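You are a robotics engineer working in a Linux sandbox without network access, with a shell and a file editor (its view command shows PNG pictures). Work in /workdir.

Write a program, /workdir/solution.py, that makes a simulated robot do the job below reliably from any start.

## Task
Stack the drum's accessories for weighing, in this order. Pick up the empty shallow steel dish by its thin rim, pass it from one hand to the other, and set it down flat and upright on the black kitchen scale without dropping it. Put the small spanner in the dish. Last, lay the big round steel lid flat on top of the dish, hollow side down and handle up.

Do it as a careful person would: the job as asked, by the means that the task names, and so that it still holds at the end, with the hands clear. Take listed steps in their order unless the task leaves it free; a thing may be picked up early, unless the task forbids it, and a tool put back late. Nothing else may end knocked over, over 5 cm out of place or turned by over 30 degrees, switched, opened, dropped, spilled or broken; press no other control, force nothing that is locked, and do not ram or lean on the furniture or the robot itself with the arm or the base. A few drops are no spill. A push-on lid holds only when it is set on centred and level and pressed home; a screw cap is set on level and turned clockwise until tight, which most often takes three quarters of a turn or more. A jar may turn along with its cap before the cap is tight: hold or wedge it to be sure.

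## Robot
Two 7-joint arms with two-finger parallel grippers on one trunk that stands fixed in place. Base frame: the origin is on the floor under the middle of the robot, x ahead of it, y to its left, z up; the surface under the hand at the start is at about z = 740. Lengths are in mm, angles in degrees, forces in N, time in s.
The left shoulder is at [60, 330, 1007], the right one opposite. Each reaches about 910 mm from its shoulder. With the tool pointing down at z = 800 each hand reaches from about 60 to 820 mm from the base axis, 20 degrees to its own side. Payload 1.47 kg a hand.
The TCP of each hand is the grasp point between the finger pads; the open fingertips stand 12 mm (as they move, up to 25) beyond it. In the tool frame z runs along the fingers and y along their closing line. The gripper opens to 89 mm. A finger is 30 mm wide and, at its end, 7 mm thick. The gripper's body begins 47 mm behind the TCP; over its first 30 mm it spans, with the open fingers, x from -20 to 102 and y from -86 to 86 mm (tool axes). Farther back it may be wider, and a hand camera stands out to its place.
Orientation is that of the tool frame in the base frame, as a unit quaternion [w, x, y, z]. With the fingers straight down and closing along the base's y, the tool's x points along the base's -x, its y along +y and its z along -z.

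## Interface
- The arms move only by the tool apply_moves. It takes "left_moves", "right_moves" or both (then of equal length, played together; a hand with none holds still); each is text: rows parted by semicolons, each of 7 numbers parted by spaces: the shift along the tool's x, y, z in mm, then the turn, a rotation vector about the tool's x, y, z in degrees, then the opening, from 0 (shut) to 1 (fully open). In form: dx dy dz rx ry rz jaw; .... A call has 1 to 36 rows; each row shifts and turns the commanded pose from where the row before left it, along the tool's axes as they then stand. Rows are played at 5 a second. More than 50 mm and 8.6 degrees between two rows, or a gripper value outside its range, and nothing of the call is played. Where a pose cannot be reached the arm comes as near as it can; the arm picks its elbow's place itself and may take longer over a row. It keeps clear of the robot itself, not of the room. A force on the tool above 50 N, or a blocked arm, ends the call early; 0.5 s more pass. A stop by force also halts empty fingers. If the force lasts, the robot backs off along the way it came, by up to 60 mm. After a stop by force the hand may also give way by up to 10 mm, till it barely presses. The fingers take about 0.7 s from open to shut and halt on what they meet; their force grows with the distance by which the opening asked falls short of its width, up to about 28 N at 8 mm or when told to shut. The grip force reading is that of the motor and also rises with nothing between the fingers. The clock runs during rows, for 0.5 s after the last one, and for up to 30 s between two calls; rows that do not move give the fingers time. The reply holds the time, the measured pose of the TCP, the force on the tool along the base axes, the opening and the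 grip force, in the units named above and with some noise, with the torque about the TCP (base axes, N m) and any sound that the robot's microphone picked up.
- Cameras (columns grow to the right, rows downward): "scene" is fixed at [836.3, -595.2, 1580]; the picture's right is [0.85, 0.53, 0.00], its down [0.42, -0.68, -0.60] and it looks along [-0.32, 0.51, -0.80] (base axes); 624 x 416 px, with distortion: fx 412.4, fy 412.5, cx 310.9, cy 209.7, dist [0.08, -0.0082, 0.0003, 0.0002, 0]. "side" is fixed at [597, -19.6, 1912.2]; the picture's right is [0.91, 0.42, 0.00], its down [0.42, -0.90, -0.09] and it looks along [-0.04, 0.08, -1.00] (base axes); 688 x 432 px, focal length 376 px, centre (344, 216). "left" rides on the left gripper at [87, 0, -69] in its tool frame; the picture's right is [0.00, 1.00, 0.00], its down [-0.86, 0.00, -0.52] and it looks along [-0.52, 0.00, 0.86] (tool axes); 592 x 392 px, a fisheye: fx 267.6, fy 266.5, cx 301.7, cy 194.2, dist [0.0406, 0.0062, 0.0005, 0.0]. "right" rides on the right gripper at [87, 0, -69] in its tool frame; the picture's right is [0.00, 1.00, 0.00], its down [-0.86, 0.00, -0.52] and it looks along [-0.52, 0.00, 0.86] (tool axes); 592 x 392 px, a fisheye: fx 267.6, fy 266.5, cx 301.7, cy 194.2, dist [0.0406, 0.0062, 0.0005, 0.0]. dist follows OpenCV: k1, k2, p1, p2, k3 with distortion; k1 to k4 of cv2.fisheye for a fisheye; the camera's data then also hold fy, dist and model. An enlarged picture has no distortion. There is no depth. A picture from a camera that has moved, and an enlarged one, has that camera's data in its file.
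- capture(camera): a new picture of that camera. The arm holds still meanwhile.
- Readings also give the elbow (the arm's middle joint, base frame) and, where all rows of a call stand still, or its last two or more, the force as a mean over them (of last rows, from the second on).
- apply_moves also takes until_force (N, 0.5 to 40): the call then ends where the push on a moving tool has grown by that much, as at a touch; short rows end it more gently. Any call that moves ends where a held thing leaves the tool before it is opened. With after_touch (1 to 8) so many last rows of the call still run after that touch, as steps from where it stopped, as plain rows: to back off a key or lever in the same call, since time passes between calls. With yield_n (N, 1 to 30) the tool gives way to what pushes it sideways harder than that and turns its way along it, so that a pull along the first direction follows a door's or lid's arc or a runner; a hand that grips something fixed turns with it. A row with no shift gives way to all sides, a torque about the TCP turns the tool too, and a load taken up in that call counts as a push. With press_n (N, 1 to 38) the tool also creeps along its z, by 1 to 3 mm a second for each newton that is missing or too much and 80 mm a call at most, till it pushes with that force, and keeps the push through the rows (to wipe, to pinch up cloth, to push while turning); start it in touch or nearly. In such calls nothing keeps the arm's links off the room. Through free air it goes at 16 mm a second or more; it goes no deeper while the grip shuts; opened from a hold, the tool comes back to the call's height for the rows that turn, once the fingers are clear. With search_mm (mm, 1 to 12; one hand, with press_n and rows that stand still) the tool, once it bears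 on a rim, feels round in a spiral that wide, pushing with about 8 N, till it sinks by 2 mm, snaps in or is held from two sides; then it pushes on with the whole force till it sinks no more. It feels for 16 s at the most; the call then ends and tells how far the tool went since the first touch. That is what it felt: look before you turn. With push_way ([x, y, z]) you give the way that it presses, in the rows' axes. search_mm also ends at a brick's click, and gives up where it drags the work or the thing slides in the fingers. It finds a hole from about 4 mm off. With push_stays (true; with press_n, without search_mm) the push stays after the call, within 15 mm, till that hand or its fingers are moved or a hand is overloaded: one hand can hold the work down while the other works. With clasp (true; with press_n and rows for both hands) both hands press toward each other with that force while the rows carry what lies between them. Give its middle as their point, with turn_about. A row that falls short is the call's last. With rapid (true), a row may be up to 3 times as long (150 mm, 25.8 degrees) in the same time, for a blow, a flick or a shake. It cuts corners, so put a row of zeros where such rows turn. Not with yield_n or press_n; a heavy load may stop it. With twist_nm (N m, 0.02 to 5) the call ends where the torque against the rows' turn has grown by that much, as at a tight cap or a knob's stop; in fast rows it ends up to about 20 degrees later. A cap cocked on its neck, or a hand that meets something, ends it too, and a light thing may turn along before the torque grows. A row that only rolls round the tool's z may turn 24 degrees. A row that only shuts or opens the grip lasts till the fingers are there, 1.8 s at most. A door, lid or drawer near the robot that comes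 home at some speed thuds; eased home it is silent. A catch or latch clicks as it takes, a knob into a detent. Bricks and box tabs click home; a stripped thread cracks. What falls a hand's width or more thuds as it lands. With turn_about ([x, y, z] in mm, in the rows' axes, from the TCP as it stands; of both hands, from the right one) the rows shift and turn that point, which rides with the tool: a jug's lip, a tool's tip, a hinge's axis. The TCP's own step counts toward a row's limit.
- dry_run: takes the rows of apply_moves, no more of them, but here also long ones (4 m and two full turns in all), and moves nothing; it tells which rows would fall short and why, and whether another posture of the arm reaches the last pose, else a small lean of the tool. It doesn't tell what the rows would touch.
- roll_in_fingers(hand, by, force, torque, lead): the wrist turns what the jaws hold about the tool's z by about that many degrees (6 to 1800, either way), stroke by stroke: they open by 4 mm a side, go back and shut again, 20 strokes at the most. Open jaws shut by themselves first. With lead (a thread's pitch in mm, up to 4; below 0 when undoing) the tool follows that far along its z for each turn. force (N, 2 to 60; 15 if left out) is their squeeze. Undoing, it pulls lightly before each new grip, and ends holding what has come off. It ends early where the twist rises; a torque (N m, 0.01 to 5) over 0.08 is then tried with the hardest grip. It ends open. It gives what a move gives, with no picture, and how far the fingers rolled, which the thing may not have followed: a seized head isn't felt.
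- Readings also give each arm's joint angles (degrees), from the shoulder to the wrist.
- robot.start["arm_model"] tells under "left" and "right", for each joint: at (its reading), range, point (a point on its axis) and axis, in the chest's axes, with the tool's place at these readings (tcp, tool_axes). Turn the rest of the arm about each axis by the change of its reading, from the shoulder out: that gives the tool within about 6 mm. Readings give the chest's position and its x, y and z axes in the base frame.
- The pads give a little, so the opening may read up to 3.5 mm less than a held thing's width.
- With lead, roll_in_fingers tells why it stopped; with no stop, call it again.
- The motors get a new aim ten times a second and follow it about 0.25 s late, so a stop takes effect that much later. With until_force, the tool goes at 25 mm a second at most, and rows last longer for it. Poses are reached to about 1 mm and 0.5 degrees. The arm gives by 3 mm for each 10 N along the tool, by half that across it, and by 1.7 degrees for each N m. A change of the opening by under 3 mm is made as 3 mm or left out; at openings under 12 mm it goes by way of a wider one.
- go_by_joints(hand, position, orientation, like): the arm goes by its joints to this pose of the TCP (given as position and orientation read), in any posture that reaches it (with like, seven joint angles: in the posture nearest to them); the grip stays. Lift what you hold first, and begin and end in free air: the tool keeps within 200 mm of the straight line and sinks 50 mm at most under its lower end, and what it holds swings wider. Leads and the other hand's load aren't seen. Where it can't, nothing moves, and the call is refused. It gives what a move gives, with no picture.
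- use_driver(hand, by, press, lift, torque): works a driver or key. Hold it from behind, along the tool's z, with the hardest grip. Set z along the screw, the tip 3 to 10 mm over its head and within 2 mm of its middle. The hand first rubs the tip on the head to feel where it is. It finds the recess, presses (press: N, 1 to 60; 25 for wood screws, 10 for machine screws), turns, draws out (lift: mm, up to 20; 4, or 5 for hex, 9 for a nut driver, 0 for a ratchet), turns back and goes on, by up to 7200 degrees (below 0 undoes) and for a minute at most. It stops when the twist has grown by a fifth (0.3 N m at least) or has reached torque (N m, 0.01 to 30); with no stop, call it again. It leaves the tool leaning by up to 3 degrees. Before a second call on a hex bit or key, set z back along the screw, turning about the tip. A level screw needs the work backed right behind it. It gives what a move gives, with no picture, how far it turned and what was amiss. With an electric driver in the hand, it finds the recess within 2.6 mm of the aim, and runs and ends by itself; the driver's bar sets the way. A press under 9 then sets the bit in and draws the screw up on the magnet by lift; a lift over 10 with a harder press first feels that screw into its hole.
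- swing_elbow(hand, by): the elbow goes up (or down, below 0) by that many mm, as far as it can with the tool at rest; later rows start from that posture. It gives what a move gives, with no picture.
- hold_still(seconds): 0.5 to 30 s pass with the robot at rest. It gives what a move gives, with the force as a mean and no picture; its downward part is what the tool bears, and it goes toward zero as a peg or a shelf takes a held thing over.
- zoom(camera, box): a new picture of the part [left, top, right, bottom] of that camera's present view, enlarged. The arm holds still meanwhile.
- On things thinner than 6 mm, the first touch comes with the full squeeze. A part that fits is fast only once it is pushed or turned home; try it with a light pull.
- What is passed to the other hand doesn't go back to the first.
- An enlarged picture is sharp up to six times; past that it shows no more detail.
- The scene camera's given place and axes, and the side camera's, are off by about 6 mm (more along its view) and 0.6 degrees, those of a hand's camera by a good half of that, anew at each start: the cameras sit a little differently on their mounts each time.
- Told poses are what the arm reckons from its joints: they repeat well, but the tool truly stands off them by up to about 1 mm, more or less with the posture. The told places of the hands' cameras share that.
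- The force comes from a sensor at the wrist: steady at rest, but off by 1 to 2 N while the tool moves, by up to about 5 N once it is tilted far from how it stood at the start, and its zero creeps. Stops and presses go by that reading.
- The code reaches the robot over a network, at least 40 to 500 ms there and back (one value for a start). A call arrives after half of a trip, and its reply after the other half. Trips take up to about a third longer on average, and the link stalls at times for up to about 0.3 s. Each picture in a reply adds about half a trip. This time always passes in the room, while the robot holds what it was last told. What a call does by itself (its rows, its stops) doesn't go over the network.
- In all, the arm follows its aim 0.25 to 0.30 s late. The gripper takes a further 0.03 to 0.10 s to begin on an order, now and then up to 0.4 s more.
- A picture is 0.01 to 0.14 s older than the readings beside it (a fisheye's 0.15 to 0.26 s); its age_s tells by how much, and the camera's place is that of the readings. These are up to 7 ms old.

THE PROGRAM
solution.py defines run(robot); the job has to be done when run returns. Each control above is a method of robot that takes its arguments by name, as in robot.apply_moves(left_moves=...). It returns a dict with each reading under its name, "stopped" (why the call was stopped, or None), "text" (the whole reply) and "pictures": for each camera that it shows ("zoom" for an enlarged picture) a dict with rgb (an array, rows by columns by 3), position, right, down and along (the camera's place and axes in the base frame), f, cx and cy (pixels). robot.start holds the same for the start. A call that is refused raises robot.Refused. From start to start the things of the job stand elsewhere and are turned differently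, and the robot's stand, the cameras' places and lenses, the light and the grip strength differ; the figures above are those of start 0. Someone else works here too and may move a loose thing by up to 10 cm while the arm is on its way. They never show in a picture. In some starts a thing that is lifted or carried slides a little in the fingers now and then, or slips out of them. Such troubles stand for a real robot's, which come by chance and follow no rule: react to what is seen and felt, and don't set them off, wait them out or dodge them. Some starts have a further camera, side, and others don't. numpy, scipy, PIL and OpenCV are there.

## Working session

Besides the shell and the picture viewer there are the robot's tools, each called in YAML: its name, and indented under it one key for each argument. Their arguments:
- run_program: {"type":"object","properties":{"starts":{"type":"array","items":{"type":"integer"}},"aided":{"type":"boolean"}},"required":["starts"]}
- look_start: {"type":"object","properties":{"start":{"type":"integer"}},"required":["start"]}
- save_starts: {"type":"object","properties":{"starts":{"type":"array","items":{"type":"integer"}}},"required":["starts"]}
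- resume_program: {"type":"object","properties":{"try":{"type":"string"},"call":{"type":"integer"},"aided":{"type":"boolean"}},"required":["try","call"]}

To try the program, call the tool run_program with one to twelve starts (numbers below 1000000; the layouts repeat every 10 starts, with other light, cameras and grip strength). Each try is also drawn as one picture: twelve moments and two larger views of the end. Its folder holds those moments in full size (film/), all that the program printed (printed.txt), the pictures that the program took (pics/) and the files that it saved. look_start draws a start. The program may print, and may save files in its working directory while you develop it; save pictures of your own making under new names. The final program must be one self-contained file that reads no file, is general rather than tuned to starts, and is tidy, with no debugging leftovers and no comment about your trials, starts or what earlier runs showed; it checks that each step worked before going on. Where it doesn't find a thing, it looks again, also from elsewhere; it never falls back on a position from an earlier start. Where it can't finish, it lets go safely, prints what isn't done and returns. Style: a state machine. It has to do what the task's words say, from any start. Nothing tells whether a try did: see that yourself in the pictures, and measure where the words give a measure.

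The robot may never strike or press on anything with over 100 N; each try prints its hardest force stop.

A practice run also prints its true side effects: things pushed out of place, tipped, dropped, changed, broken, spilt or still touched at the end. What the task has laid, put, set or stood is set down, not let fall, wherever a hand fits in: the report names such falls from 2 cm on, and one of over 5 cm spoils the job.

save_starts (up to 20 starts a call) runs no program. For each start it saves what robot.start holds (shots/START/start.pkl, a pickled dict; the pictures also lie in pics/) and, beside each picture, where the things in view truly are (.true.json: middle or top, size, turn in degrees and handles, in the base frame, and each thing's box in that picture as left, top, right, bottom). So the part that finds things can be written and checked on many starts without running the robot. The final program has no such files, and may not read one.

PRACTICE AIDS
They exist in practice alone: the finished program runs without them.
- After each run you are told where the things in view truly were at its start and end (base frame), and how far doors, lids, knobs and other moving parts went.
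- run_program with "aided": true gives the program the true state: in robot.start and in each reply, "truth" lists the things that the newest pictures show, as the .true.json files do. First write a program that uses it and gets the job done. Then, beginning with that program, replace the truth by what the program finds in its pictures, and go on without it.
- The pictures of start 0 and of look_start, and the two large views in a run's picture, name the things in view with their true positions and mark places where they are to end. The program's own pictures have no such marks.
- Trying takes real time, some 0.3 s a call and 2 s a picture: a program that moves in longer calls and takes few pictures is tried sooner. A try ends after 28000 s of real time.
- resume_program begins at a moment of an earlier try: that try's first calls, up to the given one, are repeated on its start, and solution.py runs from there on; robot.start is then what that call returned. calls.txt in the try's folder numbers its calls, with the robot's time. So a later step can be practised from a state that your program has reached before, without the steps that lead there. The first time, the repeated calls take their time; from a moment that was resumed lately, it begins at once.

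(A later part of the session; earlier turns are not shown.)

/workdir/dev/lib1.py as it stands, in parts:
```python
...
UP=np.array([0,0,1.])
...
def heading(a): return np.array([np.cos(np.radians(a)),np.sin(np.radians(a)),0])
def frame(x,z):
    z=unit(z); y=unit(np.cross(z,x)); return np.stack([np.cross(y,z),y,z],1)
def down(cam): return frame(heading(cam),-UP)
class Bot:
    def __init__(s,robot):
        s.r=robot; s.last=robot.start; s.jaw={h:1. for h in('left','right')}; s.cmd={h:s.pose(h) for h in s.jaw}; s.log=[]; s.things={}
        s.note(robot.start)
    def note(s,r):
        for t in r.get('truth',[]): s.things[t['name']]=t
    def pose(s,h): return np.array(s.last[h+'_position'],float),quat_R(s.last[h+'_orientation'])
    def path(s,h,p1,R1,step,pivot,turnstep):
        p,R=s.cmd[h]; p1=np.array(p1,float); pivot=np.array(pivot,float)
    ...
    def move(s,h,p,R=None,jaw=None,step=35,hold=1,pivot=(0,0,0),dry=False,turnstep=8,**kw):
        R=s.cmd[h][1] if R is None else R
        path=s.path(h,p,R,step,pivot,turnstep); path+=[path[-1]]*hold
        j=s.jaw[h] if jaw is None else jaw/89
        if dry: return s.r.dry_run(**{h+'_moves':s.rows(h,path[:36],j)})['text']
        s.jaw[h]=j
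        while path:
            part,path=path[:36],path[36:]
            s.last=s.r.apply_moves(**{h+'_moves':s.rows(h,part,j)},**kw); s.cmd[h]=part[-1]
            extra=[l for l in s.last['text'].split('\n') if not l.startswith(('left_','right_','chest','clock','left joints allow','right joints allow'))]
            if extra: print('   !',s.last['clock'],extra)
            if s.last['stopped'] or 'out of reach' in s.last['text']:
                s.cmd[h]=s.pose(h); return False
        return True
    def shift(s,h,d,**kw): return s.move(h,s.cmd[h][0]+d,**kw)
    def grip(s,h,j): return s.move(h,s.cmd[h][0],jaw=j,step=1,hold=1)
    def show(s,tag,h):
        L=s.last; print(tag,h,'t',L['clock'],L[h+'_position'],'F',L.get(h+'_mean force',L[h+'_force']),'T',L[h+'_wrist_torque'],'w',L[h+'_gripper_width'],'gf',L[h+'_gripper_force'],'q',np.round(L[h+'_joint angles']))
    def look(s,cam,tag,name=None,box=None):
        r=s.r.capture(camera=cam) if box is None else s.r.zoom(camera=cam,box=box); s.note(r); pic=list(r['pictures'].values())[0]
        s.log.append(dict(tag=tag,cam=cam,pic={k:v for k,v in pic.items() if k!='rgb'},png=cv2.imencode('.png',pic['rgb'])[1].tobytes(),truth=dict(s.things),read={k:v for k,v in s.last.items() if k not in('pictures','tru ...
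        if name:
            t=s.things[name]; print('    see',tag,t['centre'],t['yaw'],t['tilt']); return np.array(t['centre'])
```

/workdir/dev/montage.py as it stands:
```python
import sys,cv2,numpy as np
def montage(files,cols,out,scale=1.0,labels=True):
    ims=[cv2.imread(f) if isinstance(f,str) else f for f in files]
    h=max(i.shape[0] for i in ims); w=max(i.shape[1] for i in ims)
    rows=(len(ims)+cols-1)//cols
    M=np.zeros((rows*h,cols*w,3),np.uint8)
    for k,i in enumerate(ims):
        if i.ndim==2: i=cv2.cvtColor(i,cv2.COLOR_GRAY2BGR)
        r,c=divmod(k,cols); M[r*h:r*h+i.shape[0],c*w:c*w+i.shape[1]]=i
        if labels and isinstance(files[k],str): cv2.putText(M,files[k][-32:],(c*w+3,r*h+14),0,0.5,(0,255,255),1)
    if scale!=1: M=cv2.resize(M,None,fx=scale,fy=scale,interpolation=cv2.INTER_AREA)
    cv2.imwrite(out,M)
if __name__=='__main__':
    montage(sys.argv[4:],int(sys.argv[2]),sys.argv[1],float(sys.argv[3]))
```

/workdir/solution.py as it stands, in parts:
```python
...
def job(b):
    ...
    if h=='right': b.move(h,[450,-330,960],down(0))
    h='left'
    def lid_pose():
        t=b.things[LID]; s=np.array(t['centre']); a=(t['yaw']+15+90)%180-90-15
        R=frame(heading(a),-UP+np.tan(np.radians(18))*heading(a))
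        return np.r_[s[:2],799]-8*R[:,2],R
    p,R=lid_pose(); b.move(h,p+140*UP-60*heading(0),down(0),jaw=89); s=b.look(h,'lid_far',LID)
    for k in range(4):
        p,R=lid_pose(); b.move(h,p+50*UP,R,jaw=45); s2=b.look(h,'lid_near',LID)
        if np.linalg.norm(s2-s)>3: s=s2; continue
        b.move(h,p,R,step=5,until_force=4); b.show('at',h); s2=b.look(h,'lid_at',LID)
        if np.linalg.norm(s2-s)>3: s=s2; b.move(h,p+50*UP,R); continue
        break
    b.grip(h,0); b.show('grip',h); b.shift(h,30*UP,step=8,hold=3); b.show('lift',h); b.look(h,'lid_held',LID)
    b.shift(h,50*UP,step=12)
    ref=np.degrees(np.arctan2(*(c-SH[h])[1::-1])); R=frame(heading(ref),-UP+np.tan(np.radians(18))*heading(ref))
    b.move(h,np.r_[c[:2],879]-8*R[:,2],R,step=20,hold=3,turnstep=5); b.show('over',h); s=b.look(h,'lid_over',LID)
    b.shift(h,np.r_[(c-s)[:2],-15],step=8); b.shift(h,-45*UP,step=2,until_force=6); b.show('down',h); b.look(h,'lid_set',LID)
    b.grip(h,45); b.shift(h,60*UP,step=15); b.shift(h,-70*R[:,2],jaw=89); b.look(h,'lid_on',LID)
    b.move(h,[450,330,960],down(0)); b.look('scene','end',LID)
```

```bash
cd /workdir; cut -c1-220 runs/004_start1/printed.txt | head -32; cat > dev/logs.py <<'E'
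import pickle,cv2,numpy as np,sys,glob
sys.path.insert(0,'/workdir/dev')
from montage import montage
def load(run):
    L=pickle.load(open(run+'/log.pkl','rb'))
    for e in L: e['pic']['rgb']=cv2.imdecode(np.frombuffer(e['png'],np.uint8),1); e['run']=run
    return L
def bgr(e,extra=''):
    im=e['pic']['rgb'][...,::-1].copy(); cv2.putText(im,e['run'][5:]+' '+e['tag']+' '+e['cam']+extra,(3,14),0,0.5,(0,255,255),1); return im
if __name__=='__main__':
    L=sum([load(r) for p in sys.argv[1].split(',') for r in sorted(glob.glob('runs/'+p+'_*'))],[])
    if len(sys.argv)>4: L=[e for e in L if any(e['tag'].startswith(t) for t in sys.argv[4].split(','))]
    montage([bgr(e) for e in L],int(sys.argv[2]),'dev/m.png',float(sys.argv[3]))
E
python3 dev/logs.py 004 5 0.62
```

```text
    see dish_far [608.0, -322.0, 761.0] -142.0 0
    see dish_near [608.0, -322.0, 761.0] -142.0 0
    see dish_at [608.0, -322.0, 761.0] -142.0 0
grip right t 24.7 [558.4, -372.0, 777.8] F [-0.25, -0.01, 0.23] T [-0.07, 0.0, -0.06] w 5.3 gf 26.8 q [ 35.  27. -44. 127.  65.  37. -14.]
lift right t 27.7 [558.2, -371.7, 817.6] F [-0.1, 0.43, -2.87] T [-0.23, 0.15, -0.02] w 5.5 gf 27.5 q [ 38.  21. -48. 128.  56.  38.  -7.]
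    see dish_held [608.0, -322.0, 800.0] -142.0 0
carry right t 33.2 [708.0, -110.7, 830.4] F [-0.04, 0.23, -3.11] T [-0.19, -0.02, 0.01] w 5.5 gf 27.5 q [ 32.  52. -31.  71.  49.  66. -10.]
    see dish_held [709.0, -40.0, 813.0] -97.0 0
    see dish_offer [708.0, -40.0, 813.0] -97.0 1
at left t 41.6 [707.7, 30.0, 829.8] F [0.0, 0.0, 0.1] T [0.01, 0.0, 0.0] w 35.6 gf 0.1 q [16. 54.  6. 63. 17. 58. 11.]
    see dish_offer_at [708.0, -40.0, 813.0] -97.0 1
grip left t 43.8 [707.8, 30.6, 829.8] F [0.16, 0.54, 0.16] T [0.04, 0.0, 0.05] w 5.3 gf 27.9 q [16. 54.  6. 63. 17. 58. 11.]
grip right t 43.8 [708.3, -110.7, 830.4] F [-0.25, -0.33, -2.93] T [-0.23, -0.04, 0.01] w 5.5 gf 27.0 q [ 32.  52. -31.  70.  48.  67.  -9.]
    see both [708.0, -40.0, 813.0] -97.0 1
rel left t 45.8 [707.4, 29.8, 828.5] F [0.16, 0.26, -0.18] T [0.27, 0.0, 0.0] w 5.3 gf 26.9 q [17. 54.  5. 63. 17. 58. 12.]
rel right t 45.8 [708.4, -109.6, 830.5] F [-0.31, -0.16, -0.61] T [-0.06, -0.08, 0.0] w 32.0 gf 0.0 q [ 32.  52. -31.  70.  48.  67.  -9.]
    see dish_held [708.0, -41.0, 811.0] -97.0 1
   ! 54.8 ["stopped in row 10 (left hand): the force on the tool changed by as much as was asked; the commanded pose now lies on the row's line, as far along as the tool got"]
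set left t 54.8 [707.8, 30.8, 796.2] F [-1.1, 0.2, -0.2] T [0.01, -0.08, -0.06] w 5.3 gf 27.2 q [16. 56.  6. 64. 17. 54. 10.]
    see dish_set [708.0, -40.0, 779.0] -97.0 0
    see dish_on [708.0, -40.0, 779.0] -97.0 0
    see sp_far [442.0, -168.0, 743.0] 94.0 1
    see sp_near [442.0, -168.0, 743.0] 94.0 1
    see sp_at [442.0, -168.0, 743.0] 94.0 1
   ! 79.5 ['stopped in row 2 (right hand): the held thing left the tool; the commanded pose is now the measured one']
grip right t 79.5 [442.3, -168.8, 767.9] F [-0.4, -0.2, 2.78] T [-0.11, 0.02, 0.01] w 0.0 gf 22.7 q [ 52.  14. -28. 140.  13.  29. -81.]
lift right t 82.2 [442.0, -168.6, 797.3] F [-0.09, 0.17, 0.03] T [0.0, -0.02, 0.0] w 0.0 gf 22.4 q [ 53.   9. -30. 140.   8.  33. -77.]
    see sp_held [448.0, -167.0, 743.0] 93.0 1
over right t 90.5 [702.8, -42.4, 836.3] F [-0.2, 0.3, 0.1] T [-0.04, -0.05, 0.0] w 0.0 gf 22.6 q [ 54.  54. -45.  77.  45.  52.  68.]
    see sp_over [448.0, -167.0, 743.0] 93.0 1
   ! 94.3 ['right hand out of reach, approached as far as the arm can: row 12 (row 12: the arm is stretched; short by 7.0 mm and 0.0 degrees)']
   ! 96.1 ["stopped in row 4 (right hand): the force on the tool changed by as much as was asked; the commanded pose now lies on the row's line, as far along as the tool got"]
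```

View /workdir/dev/m.png

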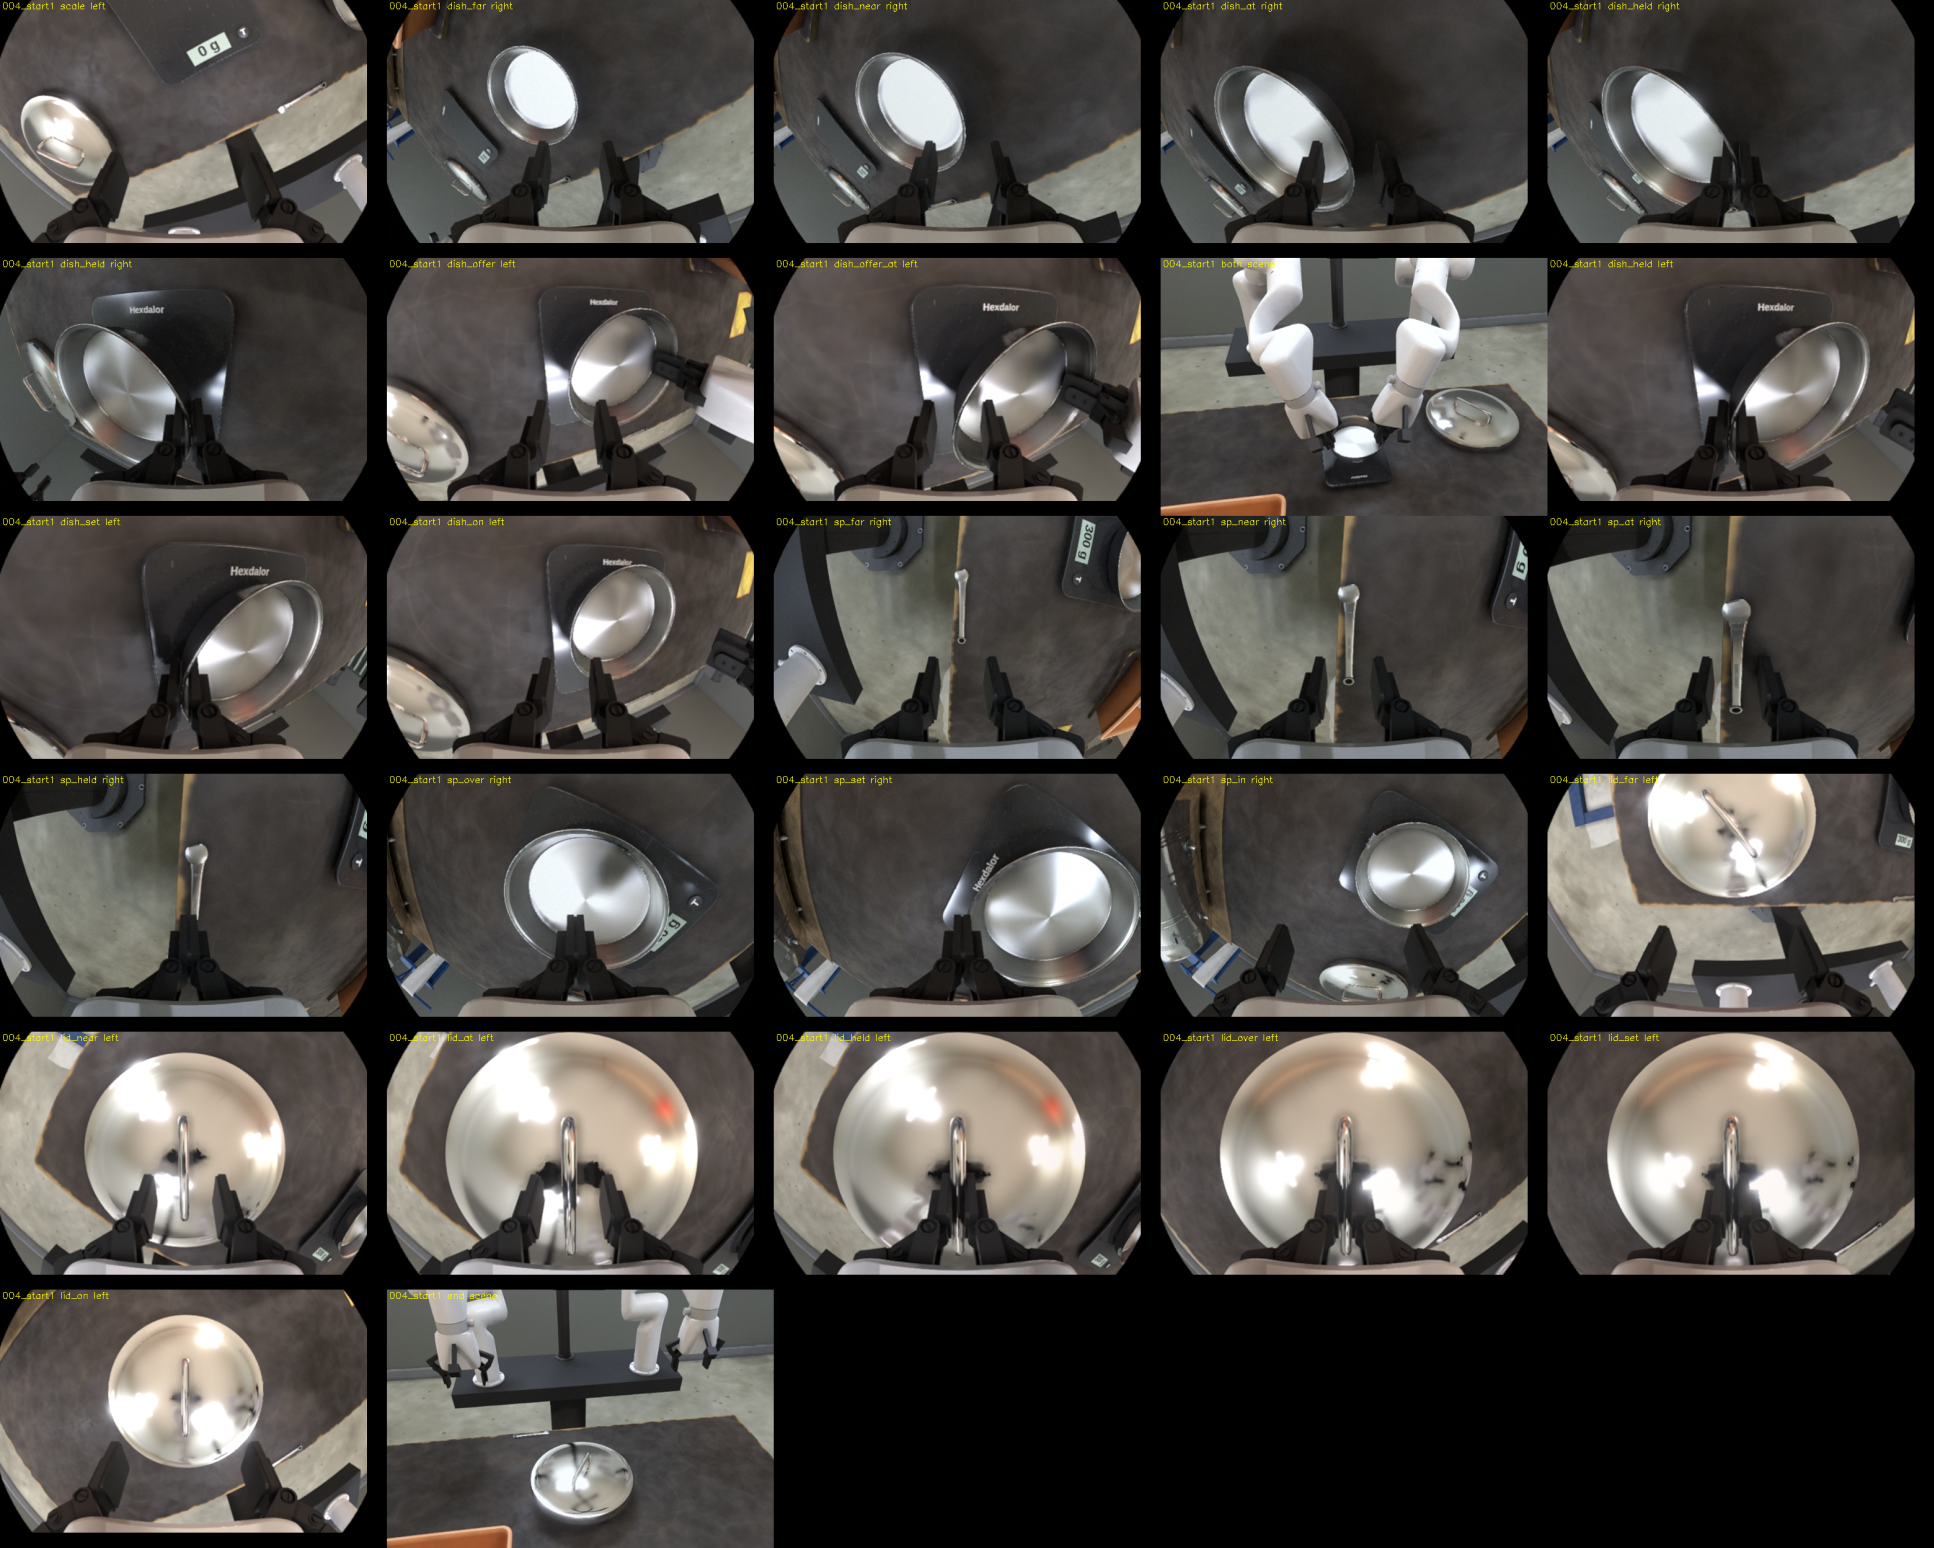

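```bash
cd /workdir; sed -n 30,42p runs/004_start1/calls.txt; python3 -c "
import sys; sys.path.insert(0,'dev')
from logs import *
for e in load('runs/004_start1'):
    if e['tag'].startswith('sp_'): print(e['tag'],e['read']['right_position'],e['read']['right_orientation'],e['read']['right_force'])
"
cat dev/lib1.py > solution.py; cat >> solution.py <<'E'
SP='spanner'
SH={'left':np.array([60,330,1007.]),'right':np.array([60,-330,1007.])}
def run(robot):
    b=Bot(robot)
    try: job(b)
    finally: pickle.dump(b.log,open('log.pkl','wb'))
def job(b):
    h='right'
    def sp_pose():
        t=b.things[SP]; s=np.array(t['centre']); ref=np.degrees(np.arctan2(*(s-SH[h])[1::-1])); a=(t['yaw']-ref+90)%180-90+ref
        return np.r_[s[:2],765.5],down(a)
    for dz,seq in((0,[0]),(0,[13,6,0]),(0.7,[13,6,0]),(-0.7,[0]),(0.7,[0]),(1.5,[13,6,0])):
        print('trial',dz,seq)
        p,R=sp_pose(); b.move(h,p+20*UP,R,jaw=22); b.move(h,p+4*UP,R,hold=2); b.cmd[h]=b.pose(h)
        b.shift(h,-10*UP,step=0.7,until_force=2); b.show('touch',h)
        b.shift(h,dz*UP,step=1); b.show('at',h)
        for j in seq: b.grip(h,j); b.show('grip',h)
        b.shift(h,20*UP,step=8,hold=3); b.show('lift',h); b.look(h,'sp_held',SP)
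        b.shift(h,-18*UP,step=6); b.grip(h,22); b.shift(h,20*UP); b.look(h,'sp_back',SP)
E
```

```text
30 64.4 s apply_moves
31 66.3 s apply_moves
32 70.4 s apply_moves
33 70.8 s capture
34 73.2 s apply_moves
35 73.5 s capture
36 76.7 s apply_moves
37 77.1 s capture
38 79.5 s apply_moves
39 82.2 s apply_moves
40 82.5 s capture
41 84.9 s apply_moves
42 90.5 s apply_moves
sp_far [442.3, -168.0, 895.8] [0.0, 0.681, 0.733, -0.004] [-0.1, 0.5, -0.1]
sp_near [442.1, -168.5, 806.2] [0.0, 0.681, 0.732, -0.004] [0.0, 0.3, 0.1]
sp_at [441.9, -168.4, 766.3] [0.0, 0.681, 0.732, -0.004] [0.2, 0.1, 0.0]
sp_held [442.0, -168.6, 797.3] [0.0, 0.681, 0.732, -0.004] [-0.1, 0.0, 0.1]
sp_over [702.8, -42.4, 836.3] [-0.103, 0.832, -0.54, 0.069] [-0.2, 0.3, 0.1]
sp_set [772.3, -10.1, 824.4] [-0.104, 0.832, -0.541, 0.067] [-0.3, -0.3, 1.3]
sp_in [756.6, -16.4, 919.8] [-0.107, 0.832, -0.54, 0.066] [-0.5, 0.1, 0.3]
```

resume_program:
  try: "004_start1"
  call: 35
  aided: true

```text
start 1: the program ran to its end; ended at 191 s after 72 calls; force stops 0; side effects: none; picture: runs/005_start1/film.png
truly, at the start (base frame, mm): steel parts dish middle [608.0, -322.0, 761.0], turned -142.0 degrees; kitchen scale pan top [708.0, -40.0, 758.0], turned -90.0 degrees; spanner middle [442.0, -168.0, 743.0], turned 94.0 degrees; drum lid middle [600.0, 330.0, 772.0], turned -143.0 degrees; kitchen scale tare button middle [604.0, -95.0, 759.0], slid to -0.0 (shut 0.0, open 2.0); kitchen scale middle [690.0, -40.0, 749.0], turned -90.0 degrees
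truly, at the end (base frame, mm): steel parts dish middle [708.0, -40.0, 779.0], turned -97.0 degrees; kitchen scale pan top [708.0, -40.0, 758.0], turned -90.0 degrees; spanner middle [441.0, -168.0, 743.0], turned 101.0 degrees; drum lid middle [600.0, 330.0, 772.0], turned -143.0 degrees; kitchen scale tare button middle [604.0, -95.0, 759.0], slid to -0.0 (shut 0.0, open 2.0); kitchen scale middle [690.0, -40.0, 749.0], turned -90.0 degrees
truly, parts that move: kitchen scale tare button slides from 0 (shut) to 2 (open) mm: -0 at the start, -0 to -0 on the way, -0 at the end
1] w 22.1 gf 0.1 q [ 48.  14. -24. 140.  12.  28. -83.]
at right t 141.2 [442.3, -168.1, 765.2] F [-0.8, -0.2, 2.5] T [-0.05, -0.01, 0.0] w 22.1 gf 0.1 q [ 48.  14. -24. 140.  12.  28. -83.]
grip right t 142.7 [442.4, -168.0, 765.0] F [0.44, 0.05, 2.28] T [-0.17, -0.03, 0.0] w 9.2 gf 28.1 q [ 48.  14. -24. 140.  12.  28. -83.]
lift right t 145.3 [441.9, -167.9, 784.5] F [-0.09, 0.21, -0.32] T [-0.06, 0.0, 0.01] w 9.2 gf 27.8 q [ 49.  10. -25. 140.   9.  31. -81.]
    see sp_held [441.0, -168.0, 762.0] 97.0 1
    see sp_back [441.0, -168.0, 743.0] 98.0 1
trial 0.7 [0]
   ! 157.9 ["stopped in row 9 (right hand): the force on the tool changed by as much as was asked; the commanded pose now lies on the row's line, as far along as the tool got"]
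touch right t 157.9 [440.9, -168.0, 765.2] F [0.1, 0.3, 0.5] T [-0.04, 0.02, 0.01] w 22.1 gf 0.0 q [ 48.  13. -23. 141.  11.  27. -83.]
at right t 159.2 [440.9, -167.9, 766.0] F [-0.4, 0.0, 0.3] T [0.0, -0.05, 0.01] w 22.1 gf 0.1 q [ 48.  13. -23. 141.  11.  27. -83.]
grip right t 160.7 [441.0, -167.9, 766.0] F [-0.17, 0.07, 0.38] T [0.01, 0.02, 0.01] w 9.2 gf 27.6 q [ 48.  13. -23. 141.  11.  27. -83.]
lift right t 163.2 [440.7, -168.2, 785.1] F [0.01, 0.1, 0.03] T [-0.05, -0.01, 0.01] w 9.2 gf 27.8 q [ 48.  10. -24. 141.   8.  30. -81.]
    see sp_held [440.0, -169.0, 762.0] 99.0 1
    see sp_back [441.0, -168.0, 743.0] 99.0 1
trial 1.5 [13, 6, 0]
   ! 175.9 ["stopped in row 8 (right hand): the force on the tool changed by as much as was asked; the commanded pose now lies on the row's line, as far along as the tool got"]
touch right t 175.9 [441.0, -167.7, 765.4] F [-0.4, -0.4, 0.9] T [0.05, -0.02, 0.01] w 22.1 gf 0.1 q [ 46.  14. -22. 140.  11.  28. -84.]
at right t 177.4 [441.0, -167.6, 766.2] F [0.2, 0.2, 0.5] T [-0.03, 0.04, 0.01] w 22.1 gf 0.0 q [ 46.  13. -22. 140.  11.  28. -84.]
grip right t 179.0 [440.9, -167.6, 766.2] F [0.08, 0.07, 0.26] T [0.03, 0.01, 0.01] w 13.1 gf 0.0 q [ 46.  13. -22. 140.  11.  28. -84.]
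grip right t 180.7 [440.9, -167.6, 766.1] F [0.11, 0.06, 0.25] T [-0.01, 0.03, 0.01] w 8.7 gf 19.2 q [ 46.  13. -22. 140.  11.  28. -84.]
grip right t 182.0 [440.9, -167.6, 766.1] F [0.1, 0.07, 0.25] T [0.01, 0.0, 0.01] w 8.7 gf 18.5 q [ 46.  13. -22. 140.  11.  28. -84.]
lift right t 184.5 [440.3, -167.4, 786.9] F [-0.14, -0.05, 0.01] T [-0.01, 0.0, 0.01] w 8.7 gf 19.1 q [ 47.  10. -23. 140.   8.  31. -82.]
    see sp_held [440.0, -168.0, 763.0] 100.0 1
    see sp_back [441.0, -168.0, 743.0] 101.0 1
```

```bash
cd /workdir; grep -v 'as was asked' runs/005_start1/printed.txt | sed 's/ q \[.*//; s/ T \[[^]]*\]//' | head -32; python3 dev/logs.py 005 4 0.8 sp_held
```

```text
trial 0 [0]
touch right t 79.9 [442.0, -167.9, 765.2] F [0.0, 0.2, 0.5] w 22.1 gf 0.0
at right t 81.2 [442.0, -167.9, 765.2] F [0.03, 0.08, 0.32] w 22.1 gf 0.1
grip right t 82.7 [442.1, -167.9, 765.3] F [-0.16, 0.12, 0.5] w 9.2 gf 28.2
lift right t 85.3 [442.1, -168.0, 784.4] F [0.18, 0.39, -0.43] w 9.2 gf 28.3
    see sp_held [441.0, -168.0, 762.0] 95.0 1
    see sp_back [442.0, -168.0, 743.0] 95.0 1
trial 0 [13, 6, 0]
touch right t 97.8 [442.1, -167.6, 765.0] F [0.0, 0.1, 0.4] w 22.1 gf 0.1
at right t 99.2 [442.2, -167.6, 765.0] F [-0.05, 0.0, 0.22] w 22.1 gf 0.0
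grip right t 100.6 [442.2, -167.7, 765.1] F [-0.36, 0.0, 0.51] w 13.1 gf 0.1
grip right t 102.4 [442.1, -167.6, 765.0] F [-0.2, 0.03, 0.29] w 9.2 gf 19.3
grip right t 103.7 [442.1, -167.6, 765.0] F [-0.18, 0.04, 0.24] w 9.2 gf 19.2
lift right t 106.3 [442.1, -168.1, 785.0] F [-0.03, 0.23, -0.32] w 9.2 gf 19.7
    see sp_held [442.0, -168.0, 762.0] 96.0 1
    see sp_back [442.0, -168.0, 743.0] 96.0 1
trial 0.7 [13, 6, 0]
touch right t 118.9 [442.3, -168.4, 765.1] F [-0.1, 0.5, 0.4] w 22.3 gf 0.1
at right t 120.2 [442.3, -168.4, 766.1] F [-0.2, 0.3, 0.3] w 22.3 gf 0.0
grip right t 121.8 [442.3, -168.4, 766.0] F [-0.1, 0.07, 0.22] w 13.1 gf 0.1
grip right t 123.5 [442.7, -168.2, 766.0] F [-0.42, -0.13, 1.49] w 9.2 gf 18.1
grip right t 124.7 [442.7, -168.2, 766.0] F [-0.2, -0.17, 2.05] w 9.2 gf 18.2
lift right t 127.2 [442.2, -168.7, 785.4] F [-0.09, 0.11, -0.31] w 9.2 gf 17.8
    see sp_held [442.0, -168.0, 762.0] 97.0 1
    see sp_back [442.0, -168.0, 743.0] 97.0 1
trial -0.7 [0]
touch right t 139.9 [442.1, -168.1, 765.3] F [-0.3, 0.1, 0.7] w 22.1 gf 0.1
at right t 141.2 [442.3, -168.1, 765.2] F [-0.8, -0.2, 2.5] w 22.1 gf 0.1
grip right t 142.7 [442.4, -168.0, 765.0] F [0.44, 0.05, 2.28] w 9.2 gf 28.1
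lift right t 145.3 [441.9, -167.9, 784.5] F [-0.09, 0.21, -0.32] w 9.2 gf 27.8
    see sp_held [441.0, -168.0, 762.0] 97.0 1
    see sp_back [441.0, -168.0, 743.0] 98.0 1
```

View /workdir/dev/m.png

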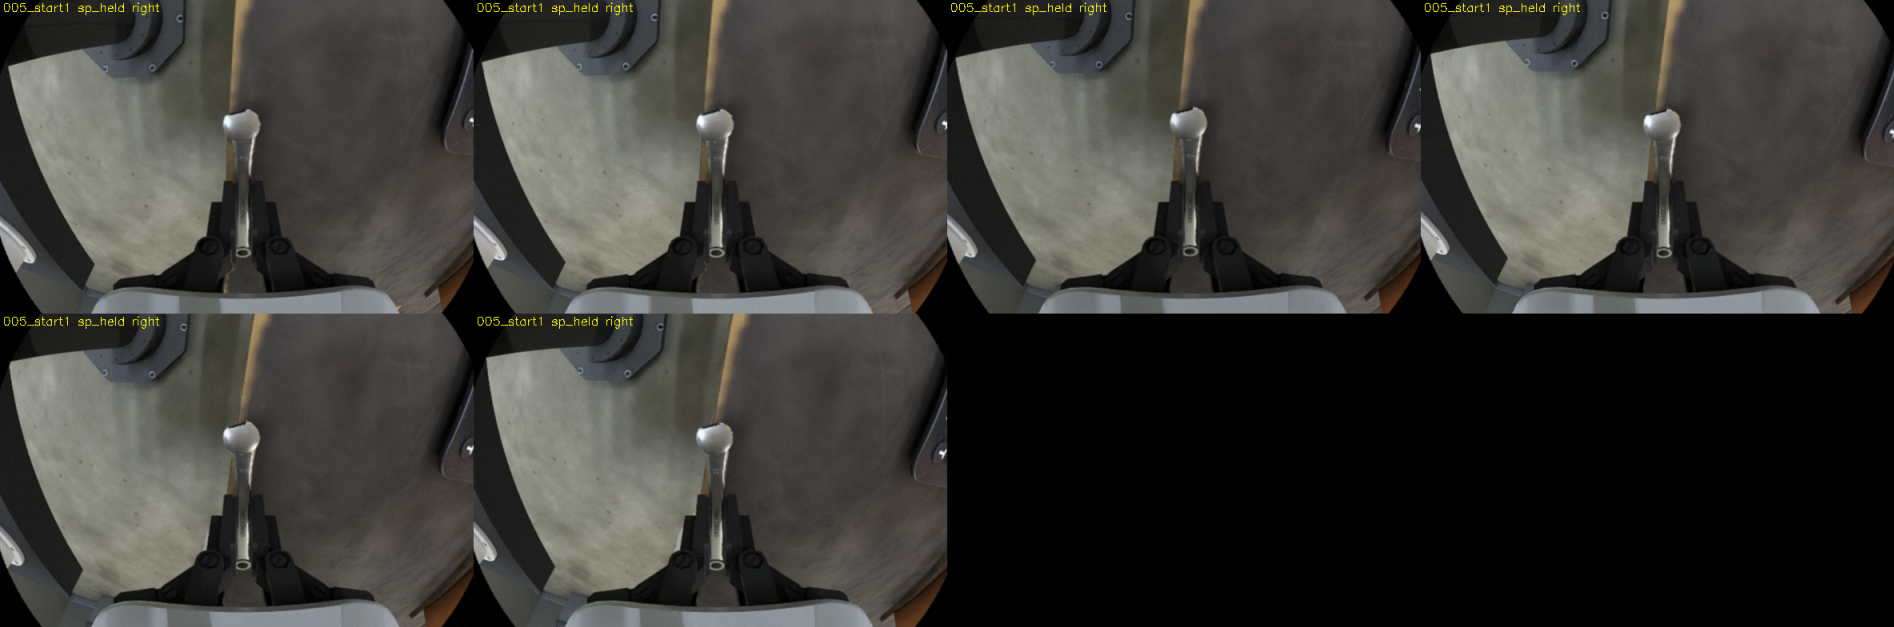

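```bash
cd /workdir; python3 - <<'E'
s=open('dev/lib1.py').read()
s=s.replace("""                s.cmd[h]=s.pose(h); return False
        return True""","""                s.cmd[h]=s.pose(h); s.stale.add(h)
                if 'left the tool' in s.last['text']: s.show('LOST',h); raise Lost(h)
                return False
        if h in s.stale and step>=5: s.cmd[h]=s.pose(h); s.stale.discard(h)
        return True""").replace("s.log=[];","s.log=[]; s.stale=set();").replace("class Bot:","class Lost(Exception): pass\nclass Bot:").replace("print('   !',s.last['clock'],extra)","print('   !',s.last['clock'],str(extra)[:130])")
open('dev/lib1.py','w').write(s)
E
cat dev/lib1.py > solution.py; cat >> solution.py <<'E'
D='steel parts dish'; SP='spanner'; LID='drum lid'
SH={'left':np.array([60,330,1007.]),'right':np.array([60,-330,1007.])}
def rim(top,az,h,slope=20):
    u=heading(az); z=-np.cos(np.radians(slope))*UP-np.sin(np.radians(slope))*u
    R=frame(heading(az+(90 if h=='right' else -90)),z)
    return top+71.5*u+4*z,R
def run(robot):
    b=Bot(robot)
    try:
        for f,n in((dish,D),(spanner,SP),(lid,LID)):
            for k in range(3):
                try: f(b); break
                except Lost as e:
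                    h=e.args[0]; b.look(h,'lost',n); b.shift(h,80*UP,step=15); b.grip(h,89); b.look(h,'lost',n); b.look('scene','lost',n)
        b.move('left',[450,330,960],down(0)); b.look('scene','end',LID)
    finally: pickle.dump(b.log,open('log.pkl','wb'))
    print(' '*3000)
def dish(b):
    c=np.array(b.things[D]['centre']); pan=np.array(b.things['kitchen scale pan']['top'])
    b.move('right',[450,-330,1000],down(170))
    b.move('left',pan+[-100,40,170],down(-170),jaw=89); b.look('left','scale')
    b.move('left',[470,260,960],down(-30),jaw=89); b.look('left','survey'); b.grip('left',36)
    b.move('right',c+[-20,0,190],down(170)); c=b.look('right','dish_far',D)
    p,R=rim(c+21*UP,225,'right')
    b.move('right',p-110*R[:,2],R,jaw=40)
    c=b.look('right','dish_far',D)
    for k in range(4):
        p,R=rim(c+21*UP,225,'right'); b.move('right',p-55*R[:,2],R)
        c2=b.look('right','dish_near',D)
        if np.linalg.norm(c2-c)>3: c=c2; continue
        b.move('right',p,R,step=6,until_force=5); c2=b.look('right','dish_at',D)
        if np.linalg.norm(c2-c)>3: c=c2; b.move('right',p-55*R[:,2],R); continue
        break
    b.grip('right',0); b.show('grip','right')
    b.shift('right',40*UP,step=8,hold=3); b.show('lift','right'); c=b.look('right','dish_held',D)
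    H=pan+(42+35)*UP; p,R=rim(H,270,'right'); b.move('right',p,R,step=20,pivot=R.T@(H-p),hold=3,turnstep=5); b.show('carry','right'); c=b.look('right','dish_held',D)
    p,R=rim(c+21*UP,90,'left'); b.move('left',p-60*R[:,2],R); c=b.look('left','dish_offer',D)
    p,R=rim(c+21*UP,90,'left'); b.move('left',p,R,step=6,until_force=4); b.show('at','left'); b.look('left','dish_offer_at',D)
    b.grip('left',0); b.show('grip','left'); b.show('grip','right')
    b.grip('right',32); b.show('rel','left'); b.show('rel','right')
    b.shift('right',-60*b.cmd['right'][1][:,2],step=15); c=b.look('left','dish_held',D); pan=np.array(b.things['kitchen scale pan']['top'])
    b.shift('left',np.r_[(pan-c)[:2],pan[2]+21+8-c[2]],step=6)
    b.shift('left',-20*UP,step=1.5,until_force=2.5); b.show('set','left'); b.look('left','dish_set',D)
    b.grip('left',28); b.shift('left',-70*b.cmd['left'][1][:,2],step=15); b.shift('left',60*UP,jaw=89); c=b.look('left','dish_on',D)
def spanner(b):
    c=np.array(b.things[D]['centre'])
    s=np.array(b.things[SP]['centre']); h='left' if s[1]>0 else 'right'; o='right' if h=='left' else 'left'
    b.move(o,[450,330 if o=='left' else -330,960],down(0))
    def sp_pose():
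        t=b.things[SP]; s=np.array(t['centre']); ref=np.degrees(np.arctan2(*(s-SH[h])[1::-1])); a=(t['yaw']-ref+90)%180-90+ref
        return np.r_[s[:2],s[2]+22],down(a)
    b.shift(h,50*UP)
    p,R=sp_pose(); b.move(h,p+130*UP,R,jaw=89); s=b.look(h,'sp_far',SP); b.look('scene','mid')
    for k in range(4):
        p,R=sp_pose(); b.move(h,p+40*UP,R,jaw=24); s2=b.look(h,'sp_near',SP)
        if np.linalg.norm(s2-s)>3: s=s2; continue
        b.move(h,p+5*UP,R,step=6,until_force=4); b.shift(h,-12*UP,step=0.8,until_force=2); b.show('touch',h); s2=b.look(h,'sp_at',SP)
        if np.linalg.norm(s2-s)>3: s=s2; b.move(h,p+40*UP,R); continue
        break
    b.grip(h,13); b.grip(h,0); b.show('grip',h); b.shift(h,30*UP,step=8,hold=3); b.show('lift',h); b.look(h,'sp_held',SP)
    b.shift(h,45*UP,step=15)
    ref=np.degrees(np.arctan2(*(c-SH[h])[1::-1])); R=frame(heading(ref+(-90 if h=='left' else 90)),-UP+np.tan(np.radians(12))*heading(ref))
    tip=np.r_[c[:2],815]; b.move(h,tip-22*R[:,2],R,step=25,pivot=(0,0,22)); b.show('over',h); s=b.look(h,'sp_over',SP); c=np.array(b.things[D]['centre'])
    b.shift(h,np.r_[(c-s)[:2],-35],step=8); b.shift(h,-25*UP,step=1.5,until_force=2.5); b.show('down',h); b.look(h,'sp_set',SP)
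    b.grip(h,22); b.shift(h,60*UP,step=15); b.shift(h,-60*R[:,2],jaw=89); b.look(h,'sp_in',SP); c=np.array(b.things[D]['centre'])
    if h=='right': b.move(h,[450,-330,960],down(0))
def lid(b):
    c=np.array(b.things[D]['centre']); h='left'
    def lid_pose():
        t=b.things[LID]; s=np.array(t['centre']); a=(t['yaw']+15+90)%180-90-15
        R=frame(heading(a),-UP+np.tan(np.radians(18))*heading(a))
        return np.array(t['handles'][0])+UP-8*R[:,2],R
    p,R=lid_pose(); b.move(h,p+140*UP,down(0),jaw=89); s=b.look(h,'lid_far',LID)
    for k in range(4):
        p,R=lid_pose(); b.move(h,p+50*UP,R,jaw=45); s2=b.look(h,'lid_near',LID)
        if np.linalg.norm(s2-s)>3: s=s2; continue
        b.move(h,p,R,step=5,until_force=4); b.show('at',h); s2=b.look(h,'lid_at',LID)
        if np.linalg.norm(s2-s)>3: s=s2; b.move(h,p+50*UP,R); continue
        break
    b.grip(h,0); b.show('grip',h); b.shift(h,30*UP,step=8,hold=3); b.show('lift',h); b.look(h,'lid_held',LID)
    b.shift(h,50*UP,step=12)
    ref=np.degrees(np.arctan2(*(c-SH[h])[1::-1])); R=frame(heading(ref),-UP+np.tan(np.radians(18))*heading(ref))
    b.move(h,np.r_[c[:2],879]-8*R[:,2],R,step=20,hold=3,turnstep=5); b.show('over',h); s=b.look(h,'lid_over',LID)
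    b.shift(h,np.r_[(c-s)[:2],-15],step=8); b.shift(h,-45*UP,step=2,until_force=4); b.show('down',h); b.look(h,'lid_set',LID)
    b.grip(h,45); b.shift(h,60*UP,step=15); b.shift(h,-70*R[:,2],jaw=89); b.look(h,'lid_on',LID)
E
cp solution.py dev/aided2.py
```

```text
(no output)
```

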